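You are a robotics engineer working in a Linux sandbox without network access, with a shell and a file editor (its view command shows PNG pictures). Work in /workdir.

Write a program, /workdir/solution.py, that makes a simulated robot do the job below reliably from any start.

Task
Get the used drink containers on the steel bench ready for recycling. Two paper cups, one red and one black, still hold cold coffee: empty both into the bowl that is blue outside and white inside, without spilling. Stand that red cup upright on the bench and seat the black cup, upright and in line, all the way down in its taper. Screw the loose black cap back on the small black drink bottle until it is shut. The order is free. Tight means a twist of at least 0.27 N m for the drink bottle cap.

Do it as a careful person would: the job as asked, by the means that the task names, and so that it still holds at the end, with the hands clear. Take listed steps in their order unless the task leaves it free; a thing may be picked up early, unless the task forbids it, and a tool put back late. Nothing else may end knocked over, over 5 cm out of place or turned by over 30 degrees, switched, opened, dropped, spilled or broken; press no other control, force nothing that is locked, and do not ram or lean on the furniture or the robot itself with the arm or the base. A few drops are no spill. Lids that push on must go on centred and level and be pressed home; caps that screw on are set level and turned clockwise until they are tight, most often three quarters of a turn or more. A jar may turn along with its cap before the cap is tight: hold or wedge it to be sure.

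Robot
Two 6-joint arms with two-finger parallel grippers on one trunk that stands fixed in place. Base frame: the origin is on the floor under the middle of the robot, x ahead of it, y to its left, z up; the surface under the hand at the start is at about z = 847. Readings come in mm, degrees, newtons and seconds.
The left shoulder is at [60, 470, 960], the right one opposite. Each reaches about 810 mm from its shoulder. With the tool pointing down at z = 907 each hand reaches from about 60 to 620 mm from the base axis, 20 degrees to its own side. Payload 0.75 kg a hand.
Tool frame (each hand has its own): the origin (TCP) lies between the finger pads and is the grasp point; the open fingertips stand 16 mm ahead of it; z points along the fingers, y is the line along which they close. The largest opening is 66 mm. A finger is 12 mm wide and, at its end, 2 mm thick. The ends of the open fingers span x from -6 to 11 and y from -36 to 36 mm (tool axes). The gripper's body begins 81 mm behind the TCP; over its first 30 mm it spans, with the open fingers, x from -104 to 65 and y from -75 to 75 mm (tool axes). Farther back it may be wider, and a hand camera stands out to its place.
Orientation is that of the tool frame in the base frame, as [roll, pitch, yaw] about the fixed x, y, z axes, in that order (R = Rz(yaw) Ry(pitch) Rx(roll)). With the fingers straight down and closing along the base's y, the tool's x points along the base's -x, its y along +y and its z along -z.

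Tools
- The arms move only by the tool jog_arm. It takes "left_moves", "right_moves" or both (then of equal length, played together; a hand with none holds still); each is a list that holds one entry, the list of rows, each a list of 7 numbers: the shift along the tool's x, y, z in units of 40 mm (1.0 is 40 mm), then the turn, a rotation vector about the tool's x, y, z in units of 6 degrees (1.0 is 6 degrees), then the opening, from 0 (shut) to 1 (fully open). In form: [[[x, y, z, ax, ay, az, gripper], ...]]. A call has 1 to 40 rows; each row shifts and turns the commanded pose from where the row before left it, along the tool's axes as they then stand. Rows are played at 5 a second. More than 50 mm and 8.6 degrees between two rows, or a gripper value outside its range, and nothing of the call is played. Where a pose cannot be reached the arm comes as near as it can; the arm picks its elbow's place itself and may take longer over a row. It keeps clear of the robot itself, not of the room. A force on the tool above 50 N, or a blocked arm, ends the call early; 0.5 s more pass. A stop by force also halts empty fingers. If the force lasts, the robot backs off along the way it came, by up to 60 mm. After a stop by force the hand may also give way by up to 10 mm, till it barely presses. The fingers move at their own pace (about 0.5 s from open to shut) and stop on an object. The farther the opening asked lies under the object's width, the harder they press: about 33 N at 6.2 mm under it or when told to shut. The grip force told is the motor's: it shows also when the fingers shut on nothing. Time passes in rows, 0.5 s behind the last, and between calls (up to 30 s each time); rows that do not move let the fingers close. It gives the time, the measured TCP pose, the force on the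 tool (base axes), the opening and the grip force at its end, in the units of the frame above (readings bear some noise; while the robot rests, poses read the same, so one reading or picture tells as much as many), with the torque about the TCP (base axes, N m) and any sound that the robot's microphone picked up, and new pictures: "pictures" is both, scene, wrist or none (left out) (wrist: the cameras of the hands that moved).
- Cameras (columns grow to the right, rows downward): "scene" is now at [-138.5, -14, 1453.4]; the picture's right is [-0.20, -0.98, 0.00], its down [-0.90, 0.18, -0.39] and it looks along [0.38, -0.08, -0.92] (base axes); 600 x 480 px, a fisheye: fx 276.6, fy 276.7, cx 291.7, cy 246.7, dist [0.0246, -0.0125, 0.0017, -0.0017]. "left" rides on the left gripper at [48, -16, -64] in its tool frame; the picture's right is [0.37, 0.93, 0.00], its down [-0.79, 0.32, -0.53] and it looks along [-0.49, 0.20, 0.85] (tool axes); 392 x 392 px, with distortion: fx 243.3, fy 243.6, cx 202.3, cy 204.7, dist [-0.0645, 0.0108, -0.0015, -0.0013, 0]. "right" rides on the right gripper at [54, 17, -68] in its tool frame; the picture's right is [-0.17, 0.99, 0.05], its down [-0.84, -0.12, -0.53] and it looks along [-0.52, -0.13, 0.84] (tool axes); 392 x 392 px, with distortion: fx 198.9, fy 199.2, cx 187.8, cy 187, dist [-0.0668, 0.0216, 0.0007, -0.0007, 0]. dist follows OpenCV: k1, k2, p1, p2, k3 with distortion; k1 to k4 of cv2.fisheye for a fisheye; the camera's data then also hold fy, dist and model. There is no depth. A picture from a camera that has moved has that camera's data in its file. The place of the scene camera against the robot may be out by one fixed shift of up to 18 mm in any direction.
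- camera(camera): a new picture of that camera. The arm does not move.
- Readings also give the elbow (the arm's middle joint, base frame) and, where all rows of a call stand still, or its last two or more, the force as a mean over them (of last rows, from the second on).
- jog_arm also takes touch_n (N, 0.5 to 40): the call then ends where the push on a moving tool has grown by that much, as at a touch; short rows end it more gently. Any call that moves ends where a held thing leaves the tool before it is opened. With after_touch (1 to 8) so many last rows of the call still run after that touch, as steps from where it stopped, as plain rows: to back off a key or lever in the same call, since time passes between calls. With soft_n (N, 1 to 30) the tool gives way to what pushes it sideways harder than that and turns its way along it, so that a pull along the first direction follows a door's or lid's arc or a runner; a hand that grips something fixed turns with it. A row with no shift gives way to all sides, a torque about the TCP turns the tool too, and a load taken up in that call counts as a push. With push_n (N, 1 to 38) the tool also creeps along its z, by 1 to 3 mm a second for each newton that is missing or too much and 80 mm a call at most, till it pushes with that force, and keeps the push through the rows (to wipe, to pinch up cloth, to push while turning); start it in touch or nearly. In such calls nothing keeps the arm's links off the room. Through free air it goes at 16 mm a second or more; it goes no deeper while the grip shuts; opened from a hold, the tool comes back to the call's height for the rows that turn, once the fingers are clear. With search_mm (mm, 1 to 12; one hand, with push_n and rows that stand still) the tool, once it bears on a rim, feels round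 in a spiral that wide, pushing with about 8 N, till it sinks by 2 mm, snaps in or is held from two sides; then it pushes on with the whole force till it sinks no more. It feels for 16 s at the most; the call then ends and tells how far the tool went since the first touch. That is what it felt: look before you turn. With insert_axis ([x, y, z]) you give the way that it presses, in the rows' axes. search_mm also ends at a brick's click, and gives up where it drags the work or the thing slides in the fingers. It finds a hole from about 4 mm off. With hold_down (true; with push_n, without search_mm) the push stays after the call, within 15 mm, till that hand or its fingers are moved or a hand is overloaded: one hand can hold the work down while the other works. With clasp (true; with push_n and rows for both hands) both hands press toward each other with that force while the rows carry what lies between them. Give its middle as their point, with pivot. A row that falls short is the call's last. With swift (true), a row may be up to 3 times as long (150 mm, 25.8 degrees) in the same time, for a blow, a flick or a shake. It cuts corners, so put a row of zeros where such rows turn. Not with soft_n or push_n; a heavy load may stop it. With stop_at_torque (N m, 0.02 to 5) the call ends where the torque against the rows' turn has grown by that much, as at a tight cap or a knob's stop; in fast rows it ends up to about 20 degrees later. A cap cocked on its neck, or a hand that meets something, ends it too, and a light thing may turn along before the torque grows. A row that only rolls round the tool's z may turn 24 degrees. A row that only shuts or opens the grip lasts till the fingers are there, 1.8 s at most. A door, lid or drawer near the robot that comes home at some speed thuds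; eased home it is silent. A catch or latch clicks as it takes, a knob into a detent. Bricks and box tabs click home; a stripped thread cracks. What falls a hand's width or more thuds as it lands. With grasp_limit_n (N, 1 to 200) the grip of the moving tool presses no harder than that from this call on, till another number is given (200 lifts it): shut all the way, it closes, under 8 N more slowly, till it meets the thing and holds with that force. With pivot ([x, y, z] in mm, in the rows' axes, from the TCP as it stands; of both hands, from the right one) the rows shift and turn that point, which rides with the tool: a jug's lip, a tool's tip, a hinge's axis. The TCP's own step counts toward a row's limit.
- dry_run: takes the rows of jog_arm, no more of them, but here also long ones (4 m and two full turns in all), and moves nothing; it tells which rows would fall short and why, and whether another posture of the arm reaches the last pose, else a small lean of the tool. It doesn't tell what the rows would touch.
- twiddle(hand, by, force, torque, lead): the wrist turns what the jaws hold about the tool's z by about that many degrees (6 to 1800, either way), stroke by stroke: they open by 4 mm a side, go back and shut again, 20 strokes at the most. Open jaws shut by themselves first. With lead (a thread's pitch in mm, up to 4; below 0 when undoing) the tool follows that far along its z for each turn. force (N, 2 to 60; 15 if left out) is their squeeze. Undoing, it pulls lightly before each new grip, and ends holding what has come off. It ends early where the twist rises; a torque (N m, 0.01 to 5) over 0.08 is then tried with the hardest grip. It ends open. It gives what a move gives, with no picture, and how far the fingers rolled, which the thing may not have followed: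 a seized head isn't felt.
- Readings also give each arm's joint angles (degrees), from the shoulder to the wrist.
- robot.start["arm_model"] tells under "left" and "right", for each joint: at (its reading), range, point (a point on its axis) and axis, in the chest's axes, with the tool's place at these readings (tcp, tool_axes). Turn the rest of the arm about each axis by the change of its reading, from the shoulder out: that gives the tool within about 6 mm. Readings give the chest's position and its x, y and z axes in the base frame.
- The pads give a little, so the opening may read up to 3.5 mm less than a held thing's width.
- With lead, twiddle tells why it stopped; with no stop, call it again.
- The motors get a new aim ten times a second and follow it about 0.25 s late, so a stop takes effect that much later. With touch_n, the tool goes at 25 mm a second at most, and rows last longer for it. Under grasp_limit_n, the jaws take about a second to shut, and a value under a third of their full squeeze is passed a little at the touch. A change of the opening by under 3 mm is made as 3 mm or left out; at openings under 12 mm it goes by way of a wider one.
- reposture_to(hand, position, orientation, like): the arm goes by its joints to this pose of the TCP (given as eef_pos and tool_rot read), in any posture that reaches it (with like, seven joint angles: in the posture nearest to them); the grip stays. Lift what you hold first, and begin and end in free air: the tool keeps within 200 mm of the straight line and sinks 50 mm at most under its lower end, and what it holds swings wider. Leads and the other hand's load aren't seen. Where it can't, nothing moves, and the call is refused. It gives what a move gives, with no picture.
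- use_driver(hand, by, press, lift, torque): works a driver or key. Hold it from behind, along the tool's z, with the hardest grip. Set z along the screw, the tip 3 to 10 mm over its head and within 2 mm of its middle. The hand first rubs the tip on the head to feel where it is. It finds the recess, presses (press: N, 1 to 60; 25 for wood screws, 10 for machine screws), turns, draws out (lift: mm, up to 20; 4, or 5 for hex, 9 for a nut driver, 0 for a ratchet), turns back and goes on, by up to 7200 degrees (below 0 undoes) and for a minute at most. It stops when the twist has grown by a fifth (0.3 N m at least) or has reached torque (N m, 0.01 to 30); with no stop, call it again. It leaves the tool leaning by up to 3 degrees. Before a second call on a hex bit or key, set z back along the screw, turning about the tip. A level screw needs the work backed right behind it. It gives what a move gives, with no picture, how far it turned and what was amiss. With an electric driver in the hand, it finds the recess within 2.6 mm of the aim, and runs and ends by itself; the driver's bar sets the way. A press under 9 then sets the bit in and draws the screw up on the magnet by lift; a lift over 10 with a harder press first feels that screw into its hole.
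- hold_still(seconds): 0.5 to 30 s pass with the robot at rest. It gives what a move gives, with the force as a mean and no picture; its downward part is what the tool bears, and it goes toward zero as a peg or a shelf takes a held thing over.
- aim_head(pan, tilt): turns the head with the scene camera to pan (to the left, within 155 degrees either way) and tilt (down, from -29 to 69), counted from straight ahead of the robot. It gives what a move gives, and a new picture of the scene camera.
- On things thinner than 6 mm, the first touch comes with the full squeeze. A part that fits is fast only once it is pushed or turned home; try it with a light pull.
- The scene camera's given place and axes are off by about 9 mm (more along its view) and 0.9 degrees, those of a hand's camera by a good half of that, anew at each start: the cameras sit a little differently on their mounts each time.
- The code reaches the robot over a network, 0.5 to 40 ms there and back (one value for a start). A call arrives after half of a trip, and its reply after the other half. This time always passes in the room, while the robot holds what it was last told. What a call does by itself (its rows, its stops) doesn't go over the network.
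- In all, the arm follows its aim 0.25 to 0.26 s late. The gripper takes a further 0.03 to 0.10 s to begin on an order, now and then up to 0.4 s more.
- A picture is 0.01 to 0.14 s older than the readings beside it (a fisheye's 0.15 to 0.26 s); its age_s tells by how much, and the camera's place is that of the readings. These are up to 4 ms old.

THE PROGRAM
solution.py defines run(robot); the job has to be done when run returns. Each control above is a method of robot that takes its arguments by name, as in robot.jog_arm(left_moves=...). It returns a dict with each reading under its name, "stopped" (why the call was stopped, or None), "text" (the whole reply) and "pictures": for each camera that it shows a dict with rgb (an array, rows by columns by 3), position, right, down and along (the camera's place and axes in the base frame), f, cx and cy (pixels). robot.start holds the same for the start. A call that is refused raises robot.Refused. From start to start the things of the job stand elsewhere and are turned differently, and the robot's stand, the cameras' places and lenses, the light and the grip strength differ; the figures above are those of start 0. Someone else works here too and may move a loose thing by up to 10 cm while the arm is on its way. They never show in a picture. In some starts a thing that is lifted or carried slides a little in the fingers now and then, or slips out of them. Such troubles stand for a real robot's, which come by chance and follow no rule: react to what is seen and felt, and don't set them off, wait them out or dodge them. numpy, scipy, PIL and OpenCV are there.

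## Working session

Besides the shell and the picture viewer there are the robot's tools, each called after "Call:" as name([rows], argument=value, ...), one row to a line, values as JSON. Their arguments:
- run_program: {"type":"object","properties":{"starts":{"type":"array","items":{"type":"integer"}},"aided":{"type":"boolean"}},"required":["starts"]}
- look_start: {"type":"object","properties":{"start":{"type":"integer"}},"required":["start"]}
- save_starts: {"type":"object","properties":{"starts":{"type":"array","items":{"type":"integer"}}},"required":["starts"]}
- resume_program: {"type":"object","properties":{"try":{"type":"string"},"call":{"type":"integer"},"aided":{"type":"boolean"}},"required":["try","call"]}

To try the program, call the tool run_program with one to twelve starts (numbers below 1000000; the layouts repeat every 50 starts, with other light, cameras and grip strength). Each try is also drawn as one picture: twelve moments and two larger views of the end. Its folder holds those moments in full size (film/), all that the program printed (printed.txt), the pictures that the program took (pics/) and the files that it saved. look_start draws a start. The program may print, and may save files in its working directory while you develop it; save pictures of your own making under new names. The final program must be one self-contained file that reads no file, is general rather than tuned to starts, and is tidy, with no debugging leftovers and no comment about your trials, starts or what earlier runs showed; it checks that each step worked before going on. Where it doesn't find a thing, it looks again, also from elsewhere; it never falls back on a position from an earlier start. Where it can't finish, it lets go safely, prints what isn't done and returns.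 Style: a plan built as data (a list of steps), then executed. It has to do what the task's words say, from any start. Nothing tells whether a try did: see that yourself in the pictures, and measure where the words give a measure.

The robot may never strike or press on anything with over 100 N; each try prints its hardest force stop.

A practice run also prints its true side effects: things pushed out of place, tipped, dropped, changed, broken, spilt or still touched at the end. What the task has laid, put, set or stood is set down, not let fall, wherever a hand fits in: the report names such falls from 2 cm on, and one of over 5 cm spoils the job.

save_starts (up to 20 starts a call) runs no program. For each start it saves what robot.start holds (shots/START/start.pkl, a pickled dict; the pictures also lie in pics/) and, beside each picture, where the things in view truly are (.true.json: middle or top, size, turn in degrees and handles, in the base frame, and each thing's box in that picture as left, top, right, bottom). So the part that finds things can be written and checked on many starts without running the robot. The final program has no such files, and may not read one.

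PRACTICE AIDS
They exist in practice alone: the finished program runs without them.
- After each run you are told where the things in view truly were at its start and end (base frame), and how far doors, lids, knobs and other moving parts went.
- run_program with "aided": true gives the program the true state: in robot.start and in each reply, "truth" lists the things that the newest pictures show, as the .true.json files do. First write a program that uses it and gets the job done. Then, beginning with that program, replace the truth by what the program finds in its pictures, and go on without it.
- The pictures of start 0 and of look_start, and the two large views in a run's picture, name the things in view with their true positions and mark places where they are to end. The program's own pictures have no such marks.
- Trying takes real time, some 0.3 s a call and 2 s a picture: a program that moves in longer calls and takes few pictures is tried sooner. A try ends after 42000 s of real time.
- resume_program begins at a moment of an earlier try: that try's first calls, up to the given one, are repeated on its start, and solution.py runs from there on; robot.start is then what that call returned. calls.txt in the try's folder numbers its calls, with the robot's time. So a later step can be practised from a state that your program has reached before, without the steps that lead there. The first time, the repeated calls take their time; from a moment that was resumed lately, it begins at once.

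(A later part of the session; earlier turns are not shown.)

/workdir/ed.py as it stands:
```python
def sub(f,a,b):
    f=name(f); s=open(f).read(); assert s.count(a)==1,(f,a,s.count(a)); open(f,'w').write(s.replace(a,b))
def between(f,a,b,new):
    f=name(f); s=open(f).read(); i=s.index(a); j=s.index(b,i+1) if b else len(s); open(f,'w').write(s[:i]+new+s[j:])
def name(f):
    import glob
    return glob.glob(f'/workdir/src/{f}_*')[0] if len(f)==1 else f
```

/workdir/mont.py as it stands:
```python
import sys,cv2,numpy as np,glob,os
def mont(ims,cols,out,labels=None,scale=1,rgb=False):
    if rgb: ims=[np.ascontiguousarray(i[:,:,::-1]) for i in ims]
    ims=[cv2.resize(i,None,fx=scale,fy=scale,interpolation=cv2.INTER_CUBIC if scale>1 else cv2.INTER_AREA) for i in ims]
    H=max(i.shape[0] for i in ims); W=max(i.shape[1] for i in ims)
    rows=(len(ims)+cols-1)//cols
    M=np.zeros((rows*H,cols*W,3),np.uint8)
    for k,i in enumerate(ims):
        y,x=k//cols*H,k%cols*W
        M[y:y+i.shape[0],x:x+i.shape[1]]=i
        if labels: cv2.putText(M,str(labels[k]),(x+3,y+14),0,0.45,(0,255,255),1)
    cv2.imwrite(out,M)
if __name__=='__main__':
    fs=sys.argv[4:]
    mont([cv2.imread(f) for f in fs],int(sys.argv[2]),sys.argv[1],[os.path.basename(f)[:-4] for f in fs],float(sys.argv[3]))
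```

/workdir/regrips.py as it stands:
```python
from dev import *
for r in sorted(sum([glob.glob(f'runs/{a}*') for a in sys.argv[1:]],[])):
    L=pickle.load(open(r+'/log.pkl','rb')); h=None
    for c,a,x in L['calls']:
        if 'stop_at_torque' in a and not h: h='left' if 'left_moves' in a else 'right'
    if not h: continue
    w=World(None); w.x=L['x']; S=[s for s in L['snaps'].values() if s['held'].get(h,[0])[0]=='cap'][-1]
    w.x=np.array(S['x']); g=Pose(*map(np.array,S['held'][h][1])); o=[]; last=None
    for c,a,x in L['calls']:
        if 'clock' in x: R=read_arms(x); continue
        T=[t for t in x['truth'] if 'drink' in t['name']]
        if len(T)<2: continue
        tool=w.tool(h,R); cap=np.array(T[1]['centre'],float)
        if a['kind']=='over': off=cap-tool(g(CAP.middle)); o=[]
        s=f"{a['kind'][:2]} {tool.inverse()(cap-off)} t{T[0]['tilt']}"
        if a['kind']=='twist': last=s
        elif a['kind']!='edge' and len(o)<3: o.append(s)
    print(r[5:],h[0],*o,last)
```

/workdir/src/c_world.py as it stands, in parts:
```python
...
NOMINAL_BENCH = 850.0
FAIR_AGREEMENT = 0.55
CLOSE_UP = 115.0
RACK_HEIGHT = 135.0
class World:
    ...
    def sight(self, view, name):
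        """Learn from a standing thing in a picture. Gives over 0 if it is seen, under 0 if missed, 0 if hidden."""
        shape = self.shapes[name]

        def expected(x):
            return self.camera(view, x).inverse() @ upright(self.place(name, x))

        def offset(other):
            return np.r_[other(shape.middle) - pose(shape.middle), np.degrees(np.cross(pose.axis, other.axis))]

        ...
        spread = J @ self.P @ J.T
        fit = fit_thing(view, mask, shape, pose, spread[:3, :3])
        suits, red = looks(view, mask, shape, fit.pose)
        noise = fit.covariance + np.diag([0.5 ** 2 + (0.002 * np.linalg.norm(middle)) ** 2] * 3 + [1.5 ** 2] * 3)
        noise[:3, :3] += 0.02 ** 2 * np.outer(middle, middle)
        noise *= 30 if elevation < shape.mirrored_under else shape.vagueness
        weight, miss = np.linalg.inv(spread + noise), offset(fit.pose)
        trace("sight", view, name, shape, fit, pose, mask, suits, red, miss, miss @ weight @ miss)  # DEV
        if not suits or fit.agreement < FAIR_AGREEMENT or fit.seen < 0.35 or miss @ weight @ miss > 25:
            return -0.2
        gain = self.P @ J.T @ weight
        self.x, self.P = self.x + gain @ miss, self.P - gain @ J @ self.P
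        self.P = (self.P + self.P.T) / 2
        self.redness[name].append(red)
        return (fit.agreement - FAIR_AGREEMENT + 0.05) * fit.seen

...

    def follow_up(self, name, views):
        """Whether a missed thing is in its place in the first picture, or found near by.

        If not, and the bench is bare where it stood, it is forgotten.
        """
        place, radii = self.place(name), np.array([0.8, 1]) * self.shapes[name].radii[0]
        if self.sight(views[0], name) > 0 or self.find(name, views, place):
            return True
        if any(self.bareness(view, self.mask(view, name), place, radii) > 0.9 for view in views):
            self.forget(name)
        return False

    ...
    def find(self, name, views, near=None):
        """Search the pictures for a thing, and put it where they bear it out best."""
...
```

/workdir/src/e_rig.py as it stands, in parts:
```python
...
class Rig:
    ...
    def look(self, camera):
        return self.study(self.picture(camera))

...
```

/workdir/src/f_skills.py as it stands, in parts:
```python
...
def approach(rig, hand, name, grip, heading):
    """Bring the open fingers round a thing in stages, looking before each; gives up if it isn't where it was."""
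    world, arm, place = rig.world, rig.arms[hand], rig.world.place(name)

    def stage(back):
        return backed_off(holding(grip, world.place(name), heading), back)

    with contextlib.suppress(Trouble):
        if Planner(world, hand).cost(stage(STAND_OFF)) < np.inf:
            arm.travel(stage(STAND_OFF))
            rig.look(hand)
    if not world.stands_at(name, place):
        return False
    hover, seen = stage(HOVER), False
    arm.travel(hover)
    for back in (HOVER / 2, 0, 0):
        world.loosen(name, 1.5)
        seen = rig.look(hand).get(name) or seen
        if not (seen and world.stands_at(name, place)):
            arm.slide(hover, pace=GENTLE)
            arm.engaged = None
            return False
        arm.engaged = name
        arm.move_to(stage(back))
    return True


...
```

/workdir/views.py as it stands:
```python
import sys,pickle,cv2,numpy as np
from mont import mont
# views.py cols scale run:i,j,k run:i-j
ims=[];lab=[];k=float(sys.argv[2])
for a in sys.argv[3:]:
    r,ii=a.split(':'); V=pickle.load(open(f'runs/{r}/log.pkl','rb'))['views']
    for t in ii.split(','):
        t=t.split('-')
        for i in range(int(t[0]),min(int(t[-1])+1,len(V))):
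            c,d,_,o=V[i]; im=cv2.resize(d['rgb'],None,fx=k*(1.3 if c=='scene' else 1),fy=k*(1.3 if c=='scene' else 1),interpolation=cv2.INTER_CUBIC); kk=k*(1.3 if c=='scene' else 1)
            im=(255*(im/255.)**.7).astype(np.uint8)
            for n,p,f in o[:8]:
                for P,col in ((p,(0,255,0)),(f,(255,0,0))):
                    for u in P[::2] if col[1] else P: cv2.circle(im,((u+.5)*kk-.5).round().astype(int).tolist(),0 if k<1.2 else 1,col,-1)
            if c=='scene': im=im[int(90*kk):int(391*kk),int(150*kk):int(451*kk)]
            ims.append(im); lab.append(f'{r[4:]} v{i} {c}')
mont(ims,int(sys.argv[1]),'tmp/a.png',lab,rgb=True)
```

```bash
cd /workdir; r=runs/033_start34; n=$(grep -n "STEP.*set the cap" $r/out.txt | head -1 | cut -d: -f1); tail -n +$n $r/out.txt | grep -vE " (bowl|red cup) ag|settle|touch" | awk '/Trouble/{print; exit} {print}' | cut -c1-130 > /tmp/x; grep -E "EXP|shift|MISS|cand" /tmp/x; tail -42 /tmp/x
```

```text
EXP moved bottle [-42.8  20.1   0.0]
 shift 3.11 bottle right [ 375.0 -100.0  844.7]
    sight v42 right bottle ag 0.16 seen 1.00 chi 22 [-1.4 14.1  8.5  0.1 -0.2 -2.1] UNSUITED MISS
    sight v44 right bottle ag 0.16 seen 0.91 chi 12 [10.8  4.3  2.7  0.9 -0.2  1.1] UNSUITED MISS
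    sight v46 right bottle ag 0.15 seen 0.81 chi 12 [ 9.4 -8.1 -1.2 -0.9  0.2 -1.3] UNSUITED MISS
    sight v48 right bottle ag 0.12 seen 0.85 chi 9 [ 4.1  3.0  6.1 -1.9  0.5 -1.5] UNSUITED MISS
    sight v49 scene bottle ag 0.10 seen 0.74 chi 1 [-0.2 -3.2 -0.3  2.1  0.0 -0.0] UNSUITED MISS
STEP 146 set the cap on the bottle
  c147 picture v41 scene
    sight v41 scene bottle ag 1.00 seen 1.00 chi 0 [ 0.1  0.1  0.5  0.5 -0.0  0.0]  
    sight v41 scene cap ag 1.00 seen 1.00 chi 1 [-0.2  0.0  0.5 -3.7 -0.4  0.4]  
EXP moved bottle [-42.8  20.1   0.0]
 shift 3.11 bottle right [ 375.0 -100.0  844.7]
  c148 t273 w1805/30  r 2r  z1156.2 F [ 0.0 -0.3  4.8] gap 65.90 0.10  
  c149 t277 w1811/30  r 15r  z1033.7 F [-15.4   1.9  -2.8] gap 65.90 0.10  
  c150 picture v42 right
    sight v42 right bottle ag 0.16 seen 1.00 chi 22 [-1.4 14.1  8.5  0.1 -0.2 -2.1] UNSUITED MISS
  c151 picture v43 scene
    sight v43 scene bottle ag 0.74 seen 1.00 chi 9 [-7.5  3.7  1.7 -3.8 -0.7  0.7]  
  c152 t279 w1817/30  r 6r  z993.0 F [-16.9  -2.5  -0.5] gap 65.90 0.00  
  c153 picture v44 right
    sight v44 right bottle ag 0.16 seen 0.91 chi 12 [10.8  4.3  2.7  0.9 -0.2  1.1] UNSUITED MISS
  c154 picture v45 scene
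    sight v45 scene bottle ag 0.70 seen 1.00 chi 3 [-1.6  1.9  1.4 -3.2 -0.6  0.6]  
  c155 t282 w1827/30  r 10r  z971.6 F [-11.0  -2.4   2.2] gap 65.90 0.20  
  c156 picture v46 right
    sight v46 right bottle ag 0.15 seen 0.81 chi 12 [ 9.4 -8.1 -1.2 -0.9  0.2 -1.3] UNSUITED MISS
  c157 picture v47 scene
    sight v47 scene bottle ag 0.61 seen 0.96 chi 6 [-6.3 -0.6  1.4 -1.3 -0.9  0.9]  
  c158 t284 w1836/30  r 11r  z948.8 F [-16.8  -6.2   1.6] gap 65.90 0.00  
  c159 t285 w1838/30  r 1r  z949.6 F [-2.4 -1.2 -7.1] gap 65.90 0.00  
  c160 t286 w1840/30  r 1r  z951.9 F [ 5.7 -0.2 -7.7] gap 65.90 0.00  
  c161 t287 w1841/30  r 1r  z952.5 F [-2.3  0.9 -7.4] gap 65.90 0.10  
  c162 t287 w1842/30  r 1r  z952.8 F [19.6  3.9 -3.3] gap 65.90 0.10  
  c163 t288 w1843/30  r 1r  z950.8 F [ 8.2  1.9 -5.5] gap 65.90 0.00  
  c164 t289 w1845/30  r 1r  z951.8 F [17.5  3.5 -2.7] gap 65.90 0.10  
  c165 t290 w1846/30  r 1r  z951.5 F [10.3  1.6 -5.1] gap 65.90 0.00  
  c166 picture v48 right
    sight v48 right bottle ag 0.12 seen 0.85 chi 9 [ 4.1  3.0  6.1 -1.9  0.5 -1.5] UNSUITED MISS
  c167 picture v49 scene
    sight v49 scene bottle ag 0.10 seen 0.74 chi 1 [-0.2 -3.2 -0.3  2.1  0.0 -0.0] UNSUITED MISS
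  c168 t292 w1852/30  r 8r  z992.9 F [19.8  3.1 -2.2] gap 65.90 0.00  
  c169 picture v50 scene
    sight v50 scene cap ag 0.79 seen 1.00 chi 24 [-5.8 -6.5  2.5  3.4  2.2 -2.3]  
 Trouble the right hand doesn't see the bottle where it should be
```

```bash
cd /workdir && for r in runs/033_*; do echo $r $(grep " twist " $r/out.txt | awk '{printf "%s ", $3}') "|" $(grep " twist " $r/out.txt | tail -1 | sed -E 's/.*TRUE//; s/est.*//'); done; python3 regrips.py 033
```

```text
runs/033_start34 |
runs/033_start35 0.33 0.48 | cap-bottle [ 0.0 1.0 79.0] yaw -19.0 -166.0 tilt 1 0
runs/033_start51 0.03 0.26 0.55 | cap-bottle [ 0.0 0.0 78.0] yaw 176.0 -62.0 tilt 0 1
runs/033_start57 0.21 0.37 0.38 0.34 0.33 0.37 0.47 | cap-bottle [ 0.0 0.0 79.0] yaw 1.0 15.0 tilt 0 0
runs/033_start58 0.20 0.50 | cap-bottle [ 1.0 0.0 78.0] yaw -3.0 -121.0 tilt 1 0
runs/033_start59 0.21 0.30 0.39 0.19 0.26 0.22 0.29 0.26 0.25 0.33 0.24 0.28 0.30 0.38 0.39 0.43 | cap-bottle [ 0.0 0.0 78.0] yaw -70.0 -36.0 tilt 0 0
runs/033_start60 0.53 | cap-bottle [-1.0 -1.0 78.0] yaw -91.0 -1.0 tilt 1 2
runs/033_start63 0.39 0.60 | cap-bottle [ 0.0 0.0 78.0] yaw 12.0 8.0 tilt 0 1
runs/033_start65 0.50 | cap-bottle [ 0.0 0.0 78.0] yaw -52.0 -21.0 tilt 0 0
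runs/033_start66 0.14 0.32 0.41 0.44 | cap-bottle [ 0.0 -2.0 78.0] yaw 51.0 -1.0 tilt 1 2
runs/033_start72 0.30 0.33 0.33 0.35 0.47 | cap-bottle [ 0.0 -2.0 78.0] yaw 142.0 -62.0 tilt 1 2
runs/033_start82 0.16 0.28 0.34 0.40 0.40 0.42 | cap-bottle [ 0.0 0.0 78.0] yaw -129.0 13.0 tilt 0 1
033_start35 r ov [ 0.8 -0.1 11.5] t1 tu [ 1.1 -0.3 11.5] t0 re [2.1 0.4 9.7] t0 tw [1.1 0.2 9.7] t1
033_start51 r ov [ 0.7 -0.1 12.1] t0 tu [-0.7  0.0 11.7] t0 re [ 1.7  1.2 10.6] t0 tw [ 3.2 -1.4 10.7] t0
033_start57 r ov [ 1.3 -0.2 12.8] t0 tu [ 0.4 -0.7 12.0] t0 re [ 0.3  0.3 11.0] t0 tw [ 0.5 -1.0 10.6] t0
033_start58 l ov [ 1.6  0.2 12.5] t0 tu [ 0.7  0.1 12.3] t0 re [ 1.8  0.4 12.7] t0 tw [ 1.4 -0.4 11.9] t1
033_start59 l ov [ 3.2  0.1 15.5] t1 tu [ 1.0  0.6 15.2] t0 re [ 1.9  1.0 14.4] t0 tw [ 1.5 -0.5 14.3] t0
033_start60 r ov [ 0.0 -0.3 11.0] t0 tu [-1.3 -0.3  9.8] t0 re [ 2.2  0.1 10.0] t0 tw [ 3.5 -0.8 10.4] t1
033_start63 r ov [ 1.5 -0.0 12.6] t0 tu [ 0.6 -0.0 11.9] t0 re [ 1.9  0.2 10.2] t0 tw [ 2.7 -0.8 10.6] t0
033_start65 r ov [ 1.1 -0.1 11.3] t0 tu [-0.6 -0.4 10.7] t0 re [ 0.5  0.4 10.1] t1 tw [ 2.4 -1.3  9.8] t0
033_start66 r ov [ 1.4 -0.0 10.8] t0 tu [ 0.6 -1.0 10.2] t0 re [ 0.6 -0.6 10.0] t0 tw [ 1.4 -0.9 10.6] t1
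033_start72 r ov [ 1.1 -0.1 12.2] t0 tu [-0.1  0.4 12.0] t0 re [ 2.9 -0.4 10.2] t0 tw [ 3.5 -1.0  9.6] t1
033_start82 r ov [ 2.1 -0.3 12.4] t0 tu [ 1.7  0.3 13.0] t1 re [ 1.3  1.0 10.7] t1 tw [ 0.3 -0.3 11.3] t0
```

```bash
cd /workdir && python3 views.py 2 2 033_start34:42,43; for s in 57 35; do r=runs/033_start$s; n=$(grep -n "STEP.*set the cap" $r/out.txt | head -1 | cut -d: -f1); echo == $s; tail -n +$n $r/out.txt | grep -E "EXP|shift|MISS|cand|Trouble|mouth" | cut -c1-130 | head -24; done
```

```text
== 57
EXP moved cap [-30.1 -94.3   0.0]
 shift 5.95 bottle right [ 375.0 -150.0  852.5]
    sight v48 right cap ag 0.00 seen 1.00 chi 2 [-13.5  10.7  -2.2   0.0   0.0   0.0] UNSUITED MISS
    candidate cap [ 431.7 -110.7  853.0] 0.50
 shift inf 0 0
 Trouble the things can't be brought within reach
 shift 4.31 bottle right [350.0 -75.0 851.9]
 shift 1.28 cap None [ 432.8 -107.4  851.9]
EXP slip cap
 Trouble the cap slipped out of the right hand
 shift 3.05 bottle None [351.4 -72.6 852.0]
 shift 1.34 cap None [ 432.3 -106.4  852.0]
    sight v76 left red cup ag 0.93 seen 0.53 chi 1 [-0.9  0.6  0.3  0.7  0.9 -1.3] UNSUITED MISS
    sight v79 right mouth ag 1.00 seen 0.88 chi 0 [4.5 1.1 1.5]  
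    sight v80 right mouth ag 0.93 seen 0.71 chi 0 [4.2 1.0 2.4]  
 shift 2.06 bottle right [ 575.0 -150.0  852.2]
== 35
EXP moved bottle [43.7 -1.5  0.0]
 shift 2.94 bottle right [300.0 -75.0 847.9]
    sight v42 right bottle ag 0.21 seen 0.72 chi 9 [ 9.6  1.8 -8.9 -0.2  0.0  0.3] UNSUITED MISS
    sight v43 scene bottle ag 0.81 seen 0.91 chi 65 [ -2.9 -23.6   8.7  -5.4  -0.8   0.7]  MISS
    candidate bottle [ 569.9 -149.0  847.8] 0.83
    sight v43 scene bottle ag 0.95 seen 1.00 chi 32 [ 12.1 -54.5  27.3   2.3   0.4  -0.4]  MISS
    sight v42 right bottle ag 0.06 seen 0.59 chi 16 [38.9  8.6  8.7 -1.0  0.3 -2.3] UNSUITED MISS
    candidate bottle [ 571.8 -148.1  847.8] 0.82
EXP moved cap [81.6 57.4  0.0]
 shift 0.13 cap None [ 277.5 -230.6  848.5]
    sight v53 right cap ag 0.00 seen 1.00 chi 3 [13.0  4.9  2.0  0.0  0.0  0.0] UNSUITED MISS
    sight v54 scene cap ag 0.00 seen 1.00 chi 1 [-7.7 -1.6  2.9  0.0  0.0  0.0] UNSUITED MISS
    candidate cap [ 358.5 -173.3  848.5] 1.00
    sight v54 scene cap ag 0.44 seen 1.00 chi 0 [-0.1  0.3  2.6 -2.4 -0.7  0.7]  MISS
    sight v53 right cap ag 0.34 seen 0.66 chi 0 [-0.2 -0.2  0.3 -0.1 -0.8 -0.7]  MISS
    sight v53 right cap ag 0.36 seen 0.53 chi 8 [38.5  6.2 -5.2  1.4  1.1  0.9]  MISS
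    sight v66 right mouth ag 0.94 seen 0.88 chi 0 [ 3.6 -0.2 -0.8]  
    sight v67 right mouth ag 0.93 seen 0.86 chi 0 [ 3.2 -0.7 -0.0]  
    sight v72 right mouth ag 0.16 seen 0.80 chi 0 [-5.3 -2.0 -0.5]  MISS
    sight v73 right mouth ag 0.15 seen 0.81 chi 0 [-7.6 -8.2 -2.2]  MISS
    sight v74 right mouth ag 0.16 seen 0.70 chi 0 [-3.5  2.7 -0.0]  MISS
    sight v75 right mouth ag 0.16 seen 0.99 chi 0 [13.0 -4.8  2.5]  MISS
    sight v76 right mouth ag 0.23 seen 0.66 chi 0 [12.1 -1.9  2.8]  MISS
    sight v77 right mouth ag 0.22 seen 0.57 chi 0 [11.3 -2.9  2.4]  MISS
```

View /workdir/tmp/a.png

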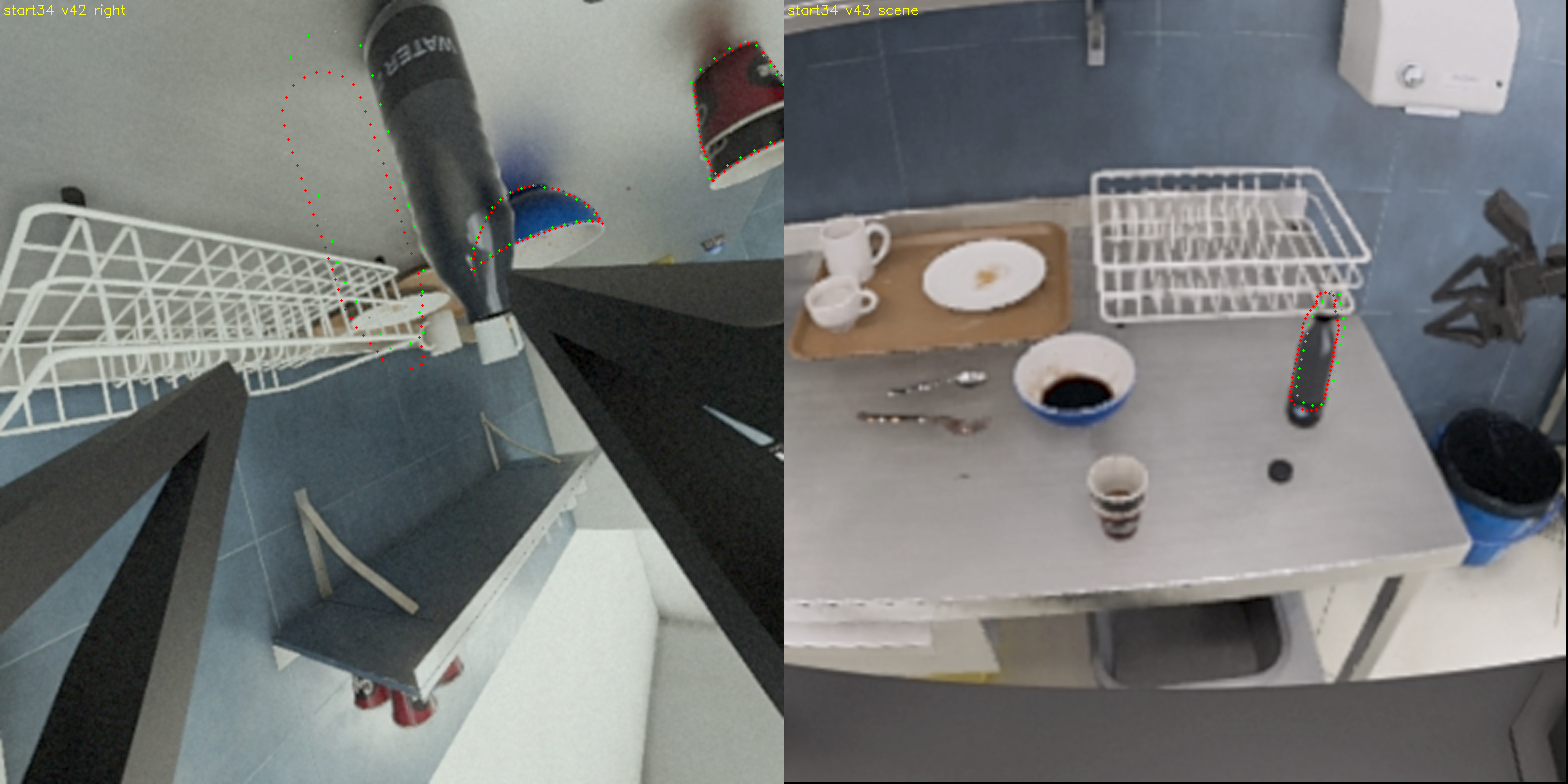

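```bash
cd /workdir && cat > /tmp/e.py <<'E'
from ed import *
between('c','    def follow_up(','        if any(self.bareness','''    def follow_up(self, name, views):
        """Whether a missed thing is found near by. If not, and the bench is bare where it stood, it is forgotten."""
        place, radii = self.place(name), np.array([0.8, 1]) * self.shapes[name].radii[0]
        if self.find(name, views, place):
            return True
''')
sub('c','''        if not suits or fit.agreement < FAIR_AGREEMENT or fit.seen < 0.35''','''        if suits and POOR_AGREEMENT < fit.agreement < FAIR_AGREEMENT and np.linalg.norm(middle) < 1.2 * CLOSE_UP:
            return 0.0
        if not suits or fit.agreement < FAIR_AGREEMENT or fit.seen < 0.35''')
sub('c','under 0 if missed, 0 if hidden."""','under 0 if missed, 0 if unclear."""')
sub('c','FAIR_AGREEMENT = 0.55\n','FAIR_AGREEMENT, POOR_AGREEMENT = 0.55, 0.35\n')
sub('f','seen = rig.look(hand).get(name) or seen','seen = rig.look(hand).get(name, seen)')
E
PYTHONPATH=. python3 /tmp/e.py; r=runs/033_start35; n=$(grep -n "STEP.*seating" $r/out.txt | head -1 | cut -d: -f1); tail -n +$n $r/out.txt | awk '/Trouble/{print; exit} {print}' | grep -v picture | cut -c1-150 | head -44; python3 views.py 3 1 033_start35:65,66,67,71,72,75
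```

```text
STEP 202 seating right
    sight v65 right cap ag 0.93 seen 0.55 chi -0 [ 0.0 -0.1  0.0  0.0  0.1 -0.0]  
  c204 t374 w2108/53  r 5r  z1038.1 F [-11.9 -19.3  -8.9] gap 29.90 16.00  
    sight v66 right mouth ag 0.94 seen 0.88 chi 0 [ 3.6 -0.2 -0.8]  
  c206 t375 w2112/53  r 1r  z1037.2 F [13.2 22.1  6.1] gap 29.90 15.50  
    sight v67 right mouth ag 0.93 seen 0.86 chi 0 [ 3.2 -0.7 -0.0]  
  c208 t377 w2118/53  r 7r  z1033.0 F [11.0 19.5  5.8] gap 29.90 16.10  
    settle right [-0.4  1.4 -2.0] 0.17 [0.0 0.1 0.0 0.0 0.0 0.0]
  c209 t378 w2120/53  r 1r  z1032.9 F [ 5.2  8.4 -3.6] gap 29.90 16.10  
    settle right [-0.5  1.2 -2.0] 0.17 [ 0.0 -0.1  0.0  0.0  0.0  0.0]
  c210 t379 w2122/53  r 1r  z1033.0 F [ 2.4  5.8 -5.0] gap 29.90 15.90  
    settle right [-0.8  0.5 -1.9] 0.35 [ 0.0 -0.4  0.0  0.0  0.0  0.0]
  c211 t379 w2123/53  r 1r  z1036.2 F [ 5.4 12.8 -0.1] gap 29.90 16.60  
    settle right [-1.9 -0.5  1.3] 0.31 [ 0.0 -0.6  0.0  0.0  0.0  0.0]
  c212 t380 w2125/53  r 1r  z1036.4 F [ -7.6 -12.3  -3.6] gap 29.90 16.30  
    settle right [-1.1  0.6  1.4] 0.35 [ 0.0 -0.5  0.0  0.0 -0.3  0.0]
  c213 t381 w2127/53  r 1r  z1036.1 F [0.9 0.5 6.3] gap 29.90 16.00  
    settle right [-0.1  2.3  1.1] 0.71 [ 0.0 -0.4  0.0  0.0 -0.3  0.0]
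  c214 t382 w2128/53  r 1r  z1035.4 F [-5.1 -7.1 -2.3] gap 29.90 16.30  
    settle right [-0.7  1.2  0.4] 0.43 [ 0.0 -0.3  0.0  0.0 -0.1  0.0]
  c215 t382 w2130/53  r 1r  z1035.4 F [-0.6 -1.0  2.6] gap 29.90 15.80  
    settle right [-0.8  1.1  0.4] 0.34 [ 0.0 -0.2  0.0  0.0 -0.1  0.0]
  c216 t383 w2131/53  r 1r  z1034.9 F [0.7 2.0 6.4] gap 29.90 16.30  
  over v68 TRUE cap-bottle [ 0.0  1.0 93.0] yaw -80.0 -135.0 tilt 0 1 est err [-0.4  6.2  0.6]
  c218 t384 w2135/53  r 1r  z1031.2 F [-2.4 -2.8  1.9] gap 29.90 15.90  
 touch 4 3.80
  c219 t384 w2136/53  r 1r  z1029.5 F [11.2 19.2  6.8] gap 29.90 16.20  
 touch 7 5.52
  c220 t385 w2138/53  r 1r  z1029.5 F [11.5 18.4  7.1] gap 29.90 16.10  
 touch 10 5.54
  c221 t386 w2141/53  r 2r  z1029.0 F [ 2.4  5.1 15.1] gap 29.90 15.20  
 touch 13 6.14
  c222 t387 w2143/53  r 1r  z1029.0 F [ 2.2  5.6 13.7] gap 29.90 16.00  
  edge 162.82 v69 TRUE cap-bottle [ 2.0  1.0 87.0] yaw -80.0 -136.0 tilt 0 1 est err [-0.4  5.2  0.6]
  c224 t394 w2166/53  r 20r {'stop_at_torque': 0.15} z1028.5 F [ 6.7 12.3 15.1] gap 29.90 15.60  
  turned -0.34 v70 TRUE cap-bottle [ 1.0 -1.0 86.0] yaw -92.0 70.0 tilt 4 9 est err [-1.4  0.2 -0.4]
  c226 t399 w2185/53  r 22r  z1027.3 F [-8.6 -7.0 -2.5] gap 30.80 19.10  
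  c227 t401 w2190/53  r 5r  z1035.6 F [-3.6 -5.2 -4.6] gap 30.80 18.40 stopped in row 5 (left hand): the held thing left the tool; the commanded pose 
    sight v71 right cap ag 1.00 seen 0.45 chi -0 [ 2.9  0.9  2.0 -0.7 -0.5  0.0]  
  c229 t403 w2197/53  r 8r  z1052.8 F [-11.3 -19.4 -10.2] gap 30.80 18.60  
    sight v72 right mouth ag 0.16 seen 0.80 chi 0 [-5.3 -2.0 -0.5]  MISS
  c231 t404 w2200/53  r 2r  z1051.4 F [13.1 22.8  7.6] gap 30.80 18.70  
    sight v73 right mouth ag 0.15 seen 0.81 chi 0 [-7.6 -8.2 -2.2]  MISS
  c233 t405 w2203/53  r 2r  z1052.6 F [-12.2 -19.4  -9.7] gap 30.80 19.30  
```

View /workdir/tmp/a.png

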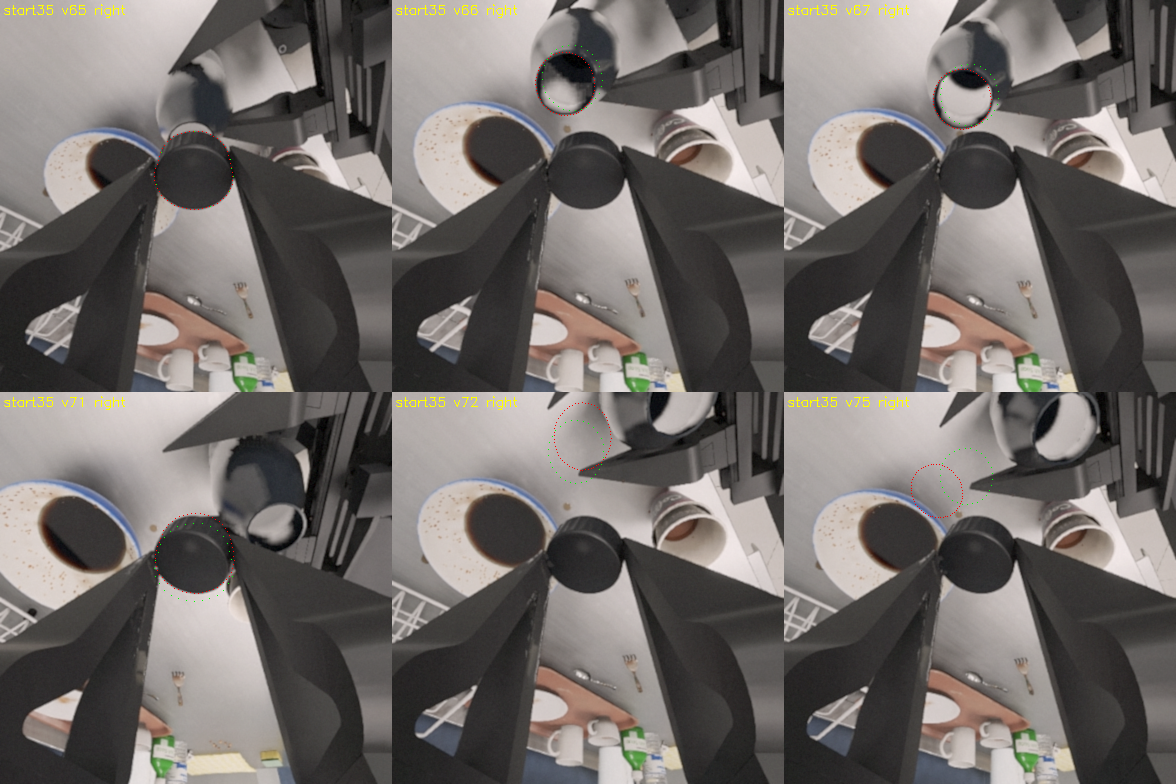

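```bash
cd /workdir && for r in runs/030_* runs/031_* runs/032_* runs/033_*; do awk -v r=${r#runs/} '/mouth ag/ && !/MISS/{s=$0; sub(/.*\[/,"",s); sub(/\].*/,"",s); split(s,a," "); m=m" "a[3]} /  over /{s=$0; sub(/.*bottle \[/,"",s); sub(/\].*/,"",s); ov=s; t=""; on=1} on&&/touch/{t=t" "$3} /  edge /{s=$0; sub(/.*bottle \[/,"",s); sub(/\].*/,"",s); e=$2" ["s"]"; on=0} /  turned /{s=$0; sub(/.*bottle \[/,"",s); sub(/\].*/,"",s); print r, "m"m, "| ov ["ov"] |"t" | e", e, "| t", $2, "["s"]"; m=""}' $r/out.txt; done | sed -E 's/\.0\b//g; s/ +/ /g; s/_start/_/'
```

```text
030_18 m 1.4 2 | ov [ 0 0 93] | 3.38 4.17 9.28 11.57 12.04 12.28 | e 156.70 [ 0 1 81] | t 6.53 [ 1 0 80]
030_19 m 3.4 3.9 | ov [-1 0 93] | 2.93 7.73 11.13 12.02 12.11 12.10 | e 157.08 [ 0 0 81] | t 5.96 [ 0 -1 80]
030_23 m 2.6 5.1 | ov [-1 -2 92] | 2.08 4.07 8.26 8.97 11.19 11.72 | e 157.40 [ 0 0 81] | t 5.47 [-1 -1 80]
030_24 m 1.4 1.8 | ov [-1 0 93] | 4.40 5.88 10.20 11.79 12.19 12.29 | e 156.49 [ 0 0 81] | t 6.72 [ 1 -1 80]
030_25 m 1.6 3.1 | ov [ 0 1 92] | 4.77 7.47 9.83 10.93 10.93 10.92 | e 158.05 [ 1 0 81] | t 4.94 [ 1 -1 80]
030_26 m -1.9 3.1 | ov [ 1 0 94] | 3.73 6.82 9.52 11.91 12.35 12.68 | e 156.62 [ 0 0 81] | t 5.71 [-1 -1 80]
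030_36 m -1.8 -1.5 | ov [ 1 1 95] | 3.61 5.64 8.04 8.15 8.37 | e 160.62 [ 2 1 87] | t 2.87 [ 1 0 84]
030_37 m 4.7 5.9 | ov [-1 0 91] | 4.26 9.71 10.93 11.03 11.07 11.16 | e 157.85 [ 0 0 81] | t 5.49 [ 0 0 80]
030_38 m 2.9 3.4 | ov [ 0 0 93] | 6.81 8.51 9.53 9.98 10.75 10.73 | e 158.24 [-1 0 82] | t 5.27 [-1 -1 80]
030_39 m -0.3 0.6 | ov [ 1 1 94] | 2.29 5.28 7.58 11.49 12.01 12.26 | e 156.81 [ 0 -1 82] | t 6.43 [ 0 -1 80]
030_52 m 3.2 3.4 | ov [ 1 0 91] | 4.90 6.47 8.35 9.65 9.71 | e 159.25 [ 1 0 82] | t 4.31 [ 0 0 80]
030_58 m 1.9 2.1 | ov [ 0 0 92] | 4.92 7.52 10.71 11.01 11.19 11.19 | e 157.81 [ 0 0 82] | t 5.44 [ 0 0 80]
031_0 m 1.4 2.2 | ov [ 0 0 93] | 3.65 5.95 8.74 11.64 11.71 11.89 | e 157.09 [ 0 0 82] | t 6.25 [ 1 0 79]
031_20 m 1.6 2.8 | ov [ 0 1 93] | 4.47 8.28 10.49 10.58 11.04 11.13 | e 158.13 [ 0 1 82] | t 5.83 [ 0 0 80]
031_28 m 0.8 1.9 | ov [ 1 0 93] | 3.28 6.29 8.11 12.16 12.21 12.24 | e 156.87 [ 0 0 81] | t 5.77 [ 1 -2 80]
031_29 m 2.5 3.1 | ov [-1 0 93] | 3.69 6.88 10.87 11.91 12.05 12.09 | e 157.22 [-1 0 82] | t 5.49 [ 0 -1 80]
031_33 m 0.9 0.9 | ov [-1 1 93] | 3.65 5.24 9.75 11.83 12.01 12.00 | e 156.95 [ 0 0 81] | t 6.54 [ 1 0 80]
031_34 m -0.3 0.4 | ov [ 1 0 93] | 2.95 5.98 7.33 11.13 11.29 12.37 | e 156.47 [ 3 0 82] | t 6.81 [ 1 -2 80]
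031_55 m 6.3 6.1 | ov [-1 1 87] | 8.11 8.01 9.49 10.89 11.60 11.61 | e 157.39 [ 0 0 81] | t 5.83 [ 0 -1 80]
031_59 m 0.2 1.1 | ov [ 2 1 95] | 4.88 7.18 10.67 12.08 11.91 12.22 | e 156.76 [ 1 -1 81] | t 6.73 [ 1 0 80]
031_61 m 4.6 5.8 | ov [ 0 0 93] | 3.64 6.94 9.34 10.84 10.94 11.14 | e 157.93 [-1 2 81] | t 5.38 [-1 1 80]
031_64 m 1.5 2.6 | ov [ 1 -1 93] | 2.50 6.39 9.19 11.00 11.92 11.93 | e 157.04 [ 0 0 81] | t 6.50 [ 1 0 80]
031_71 m 0.8 1.4 | ov [ 1 1 93] | 3.50 7.99 10.19 11.91 11.94 11.96 | e 157.28 [ 0 0 81] | t 5.59 [-1 -1 80]
032_0 m 2.4 2 | ov [ 0 0 92] | 3.63 7.12 10.62 10.80 10.78 10.85 | e 158.03 [ 0 0 82] | t 5.27 [ 0 -1 80]
032_27 m 1.7 3.1 | ov [ 1 -1 94] | 2.64 7.66 10.09 11.39 11.70 11.70 | e 157.27 [ 0 1 81] | t 6.36 [ 0 0 80]
032_34 m 1.4 2.4 | ov [ 1 1 91] | 2.37 4.59 7.77 10.02 11.39 11.40 | e 157.50 [ 1 1 81] | t 6.09 [ 1 1 80]
032_35 m -0.2 0.5 | ov [ 0 -1 93] | 3.87 7.17 11.09 11.31 11.35 11.39 | e 157.65 [ 0 0 82] | t 5.73 [ 0 0 80]
032_55 m 4.9 6.4 | ov [-1 -2 90] | 1.64 6.58 9.89 9.95 10.03 10.62 | e 158.52 [ 0 0 81] | t 4.99 [ 0 0 80]
033_35 m -0.8 -0 | ov [ 0 1 93] | 3.80 5.52 5.54 6.14 | e 162.82 [ 2 1 87] | t -0.34 [ 1 -1 86]
033_35 m 0.8 -0.9 | ov [ 1 -1 92] | 4.08 8.63 9.65 11.37 11.40 11.42 | e 157.57 [ 0 -1 82] | t 6.03 [ 0 0 80]
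033_51 m 0.3 1.7 | ov [ 1 0 93] | 3.42 4.61 9.10 11.91 12.33 12.43 | e 156.55 [ 0 0 81] | t 6.82 [ 0 0 80]
033_57 m 1.5 2.4 | ov [ 0 1 93] | 4.83 7.13 10.13 11.63 11.66 11.87 | e 157.39 [ 0 1 82] | t 5.65 [ 0 0 80]
033_58 m 2.3 2.2 | ov [ 1 0 91] | 3.80 9.69 9.89 11.08 11.07 11.06 | e 157.91 [ 0 0 82] | t 5.40 [ 0 0 80]
033_59 m 1.1 3.2 | ov [ 2 0 92] | 4.41 6.80 9.41 11.39 11.49 11.50 | e 157.46 [ 1 0 81] | t 5.84 [ 0 0 80]
033_60 m 2.6 2.2 | ov [ 0 1 93] | 3.49 6.89 7.38 11.68 12.06 12.63 | e 156.27 [ 0 -1 81] | t 7.01 [ 0 -1 80]
033_63 m 4.3 4.3 | ov [-1 0 94] | 3.12 6.51 8.72 12.51 12.66 12.99 | e 156.09 [ 0 0 81] | t 7.38 [ 0 0 80]
033_65 m 1.8 2.6 | ov [ 0 0 92] | 4.26 5.94 8.76 11.56 11.67 11.76 | e 157.22 [ 0 0 81] | t 6.00 [ 0 -1 80]
033_66 m 3.7 5.4 | ov [-1 0 93] | 1.86 5.75 10.76 11.56 11.56 11.65 | e 157.33 [ 0 0 81] | t 6.19 [ 0 0 80]
033_72 m 2.3 2 | ov [ 0 -1 93] | 2.26 7.16 8.85 11.44 11.55 11.78 | e 157.19 [ 0 0 81] | t 6.17 [ 0 0 80]
033_82 m -1.5 0.3 | ov [ 0 0 94] | 3.46 5.97 9.52 12.52 12.52 12.43 | e 156.74 [ 0 -1 81] | t 6.24 [-1 -1 80]
```

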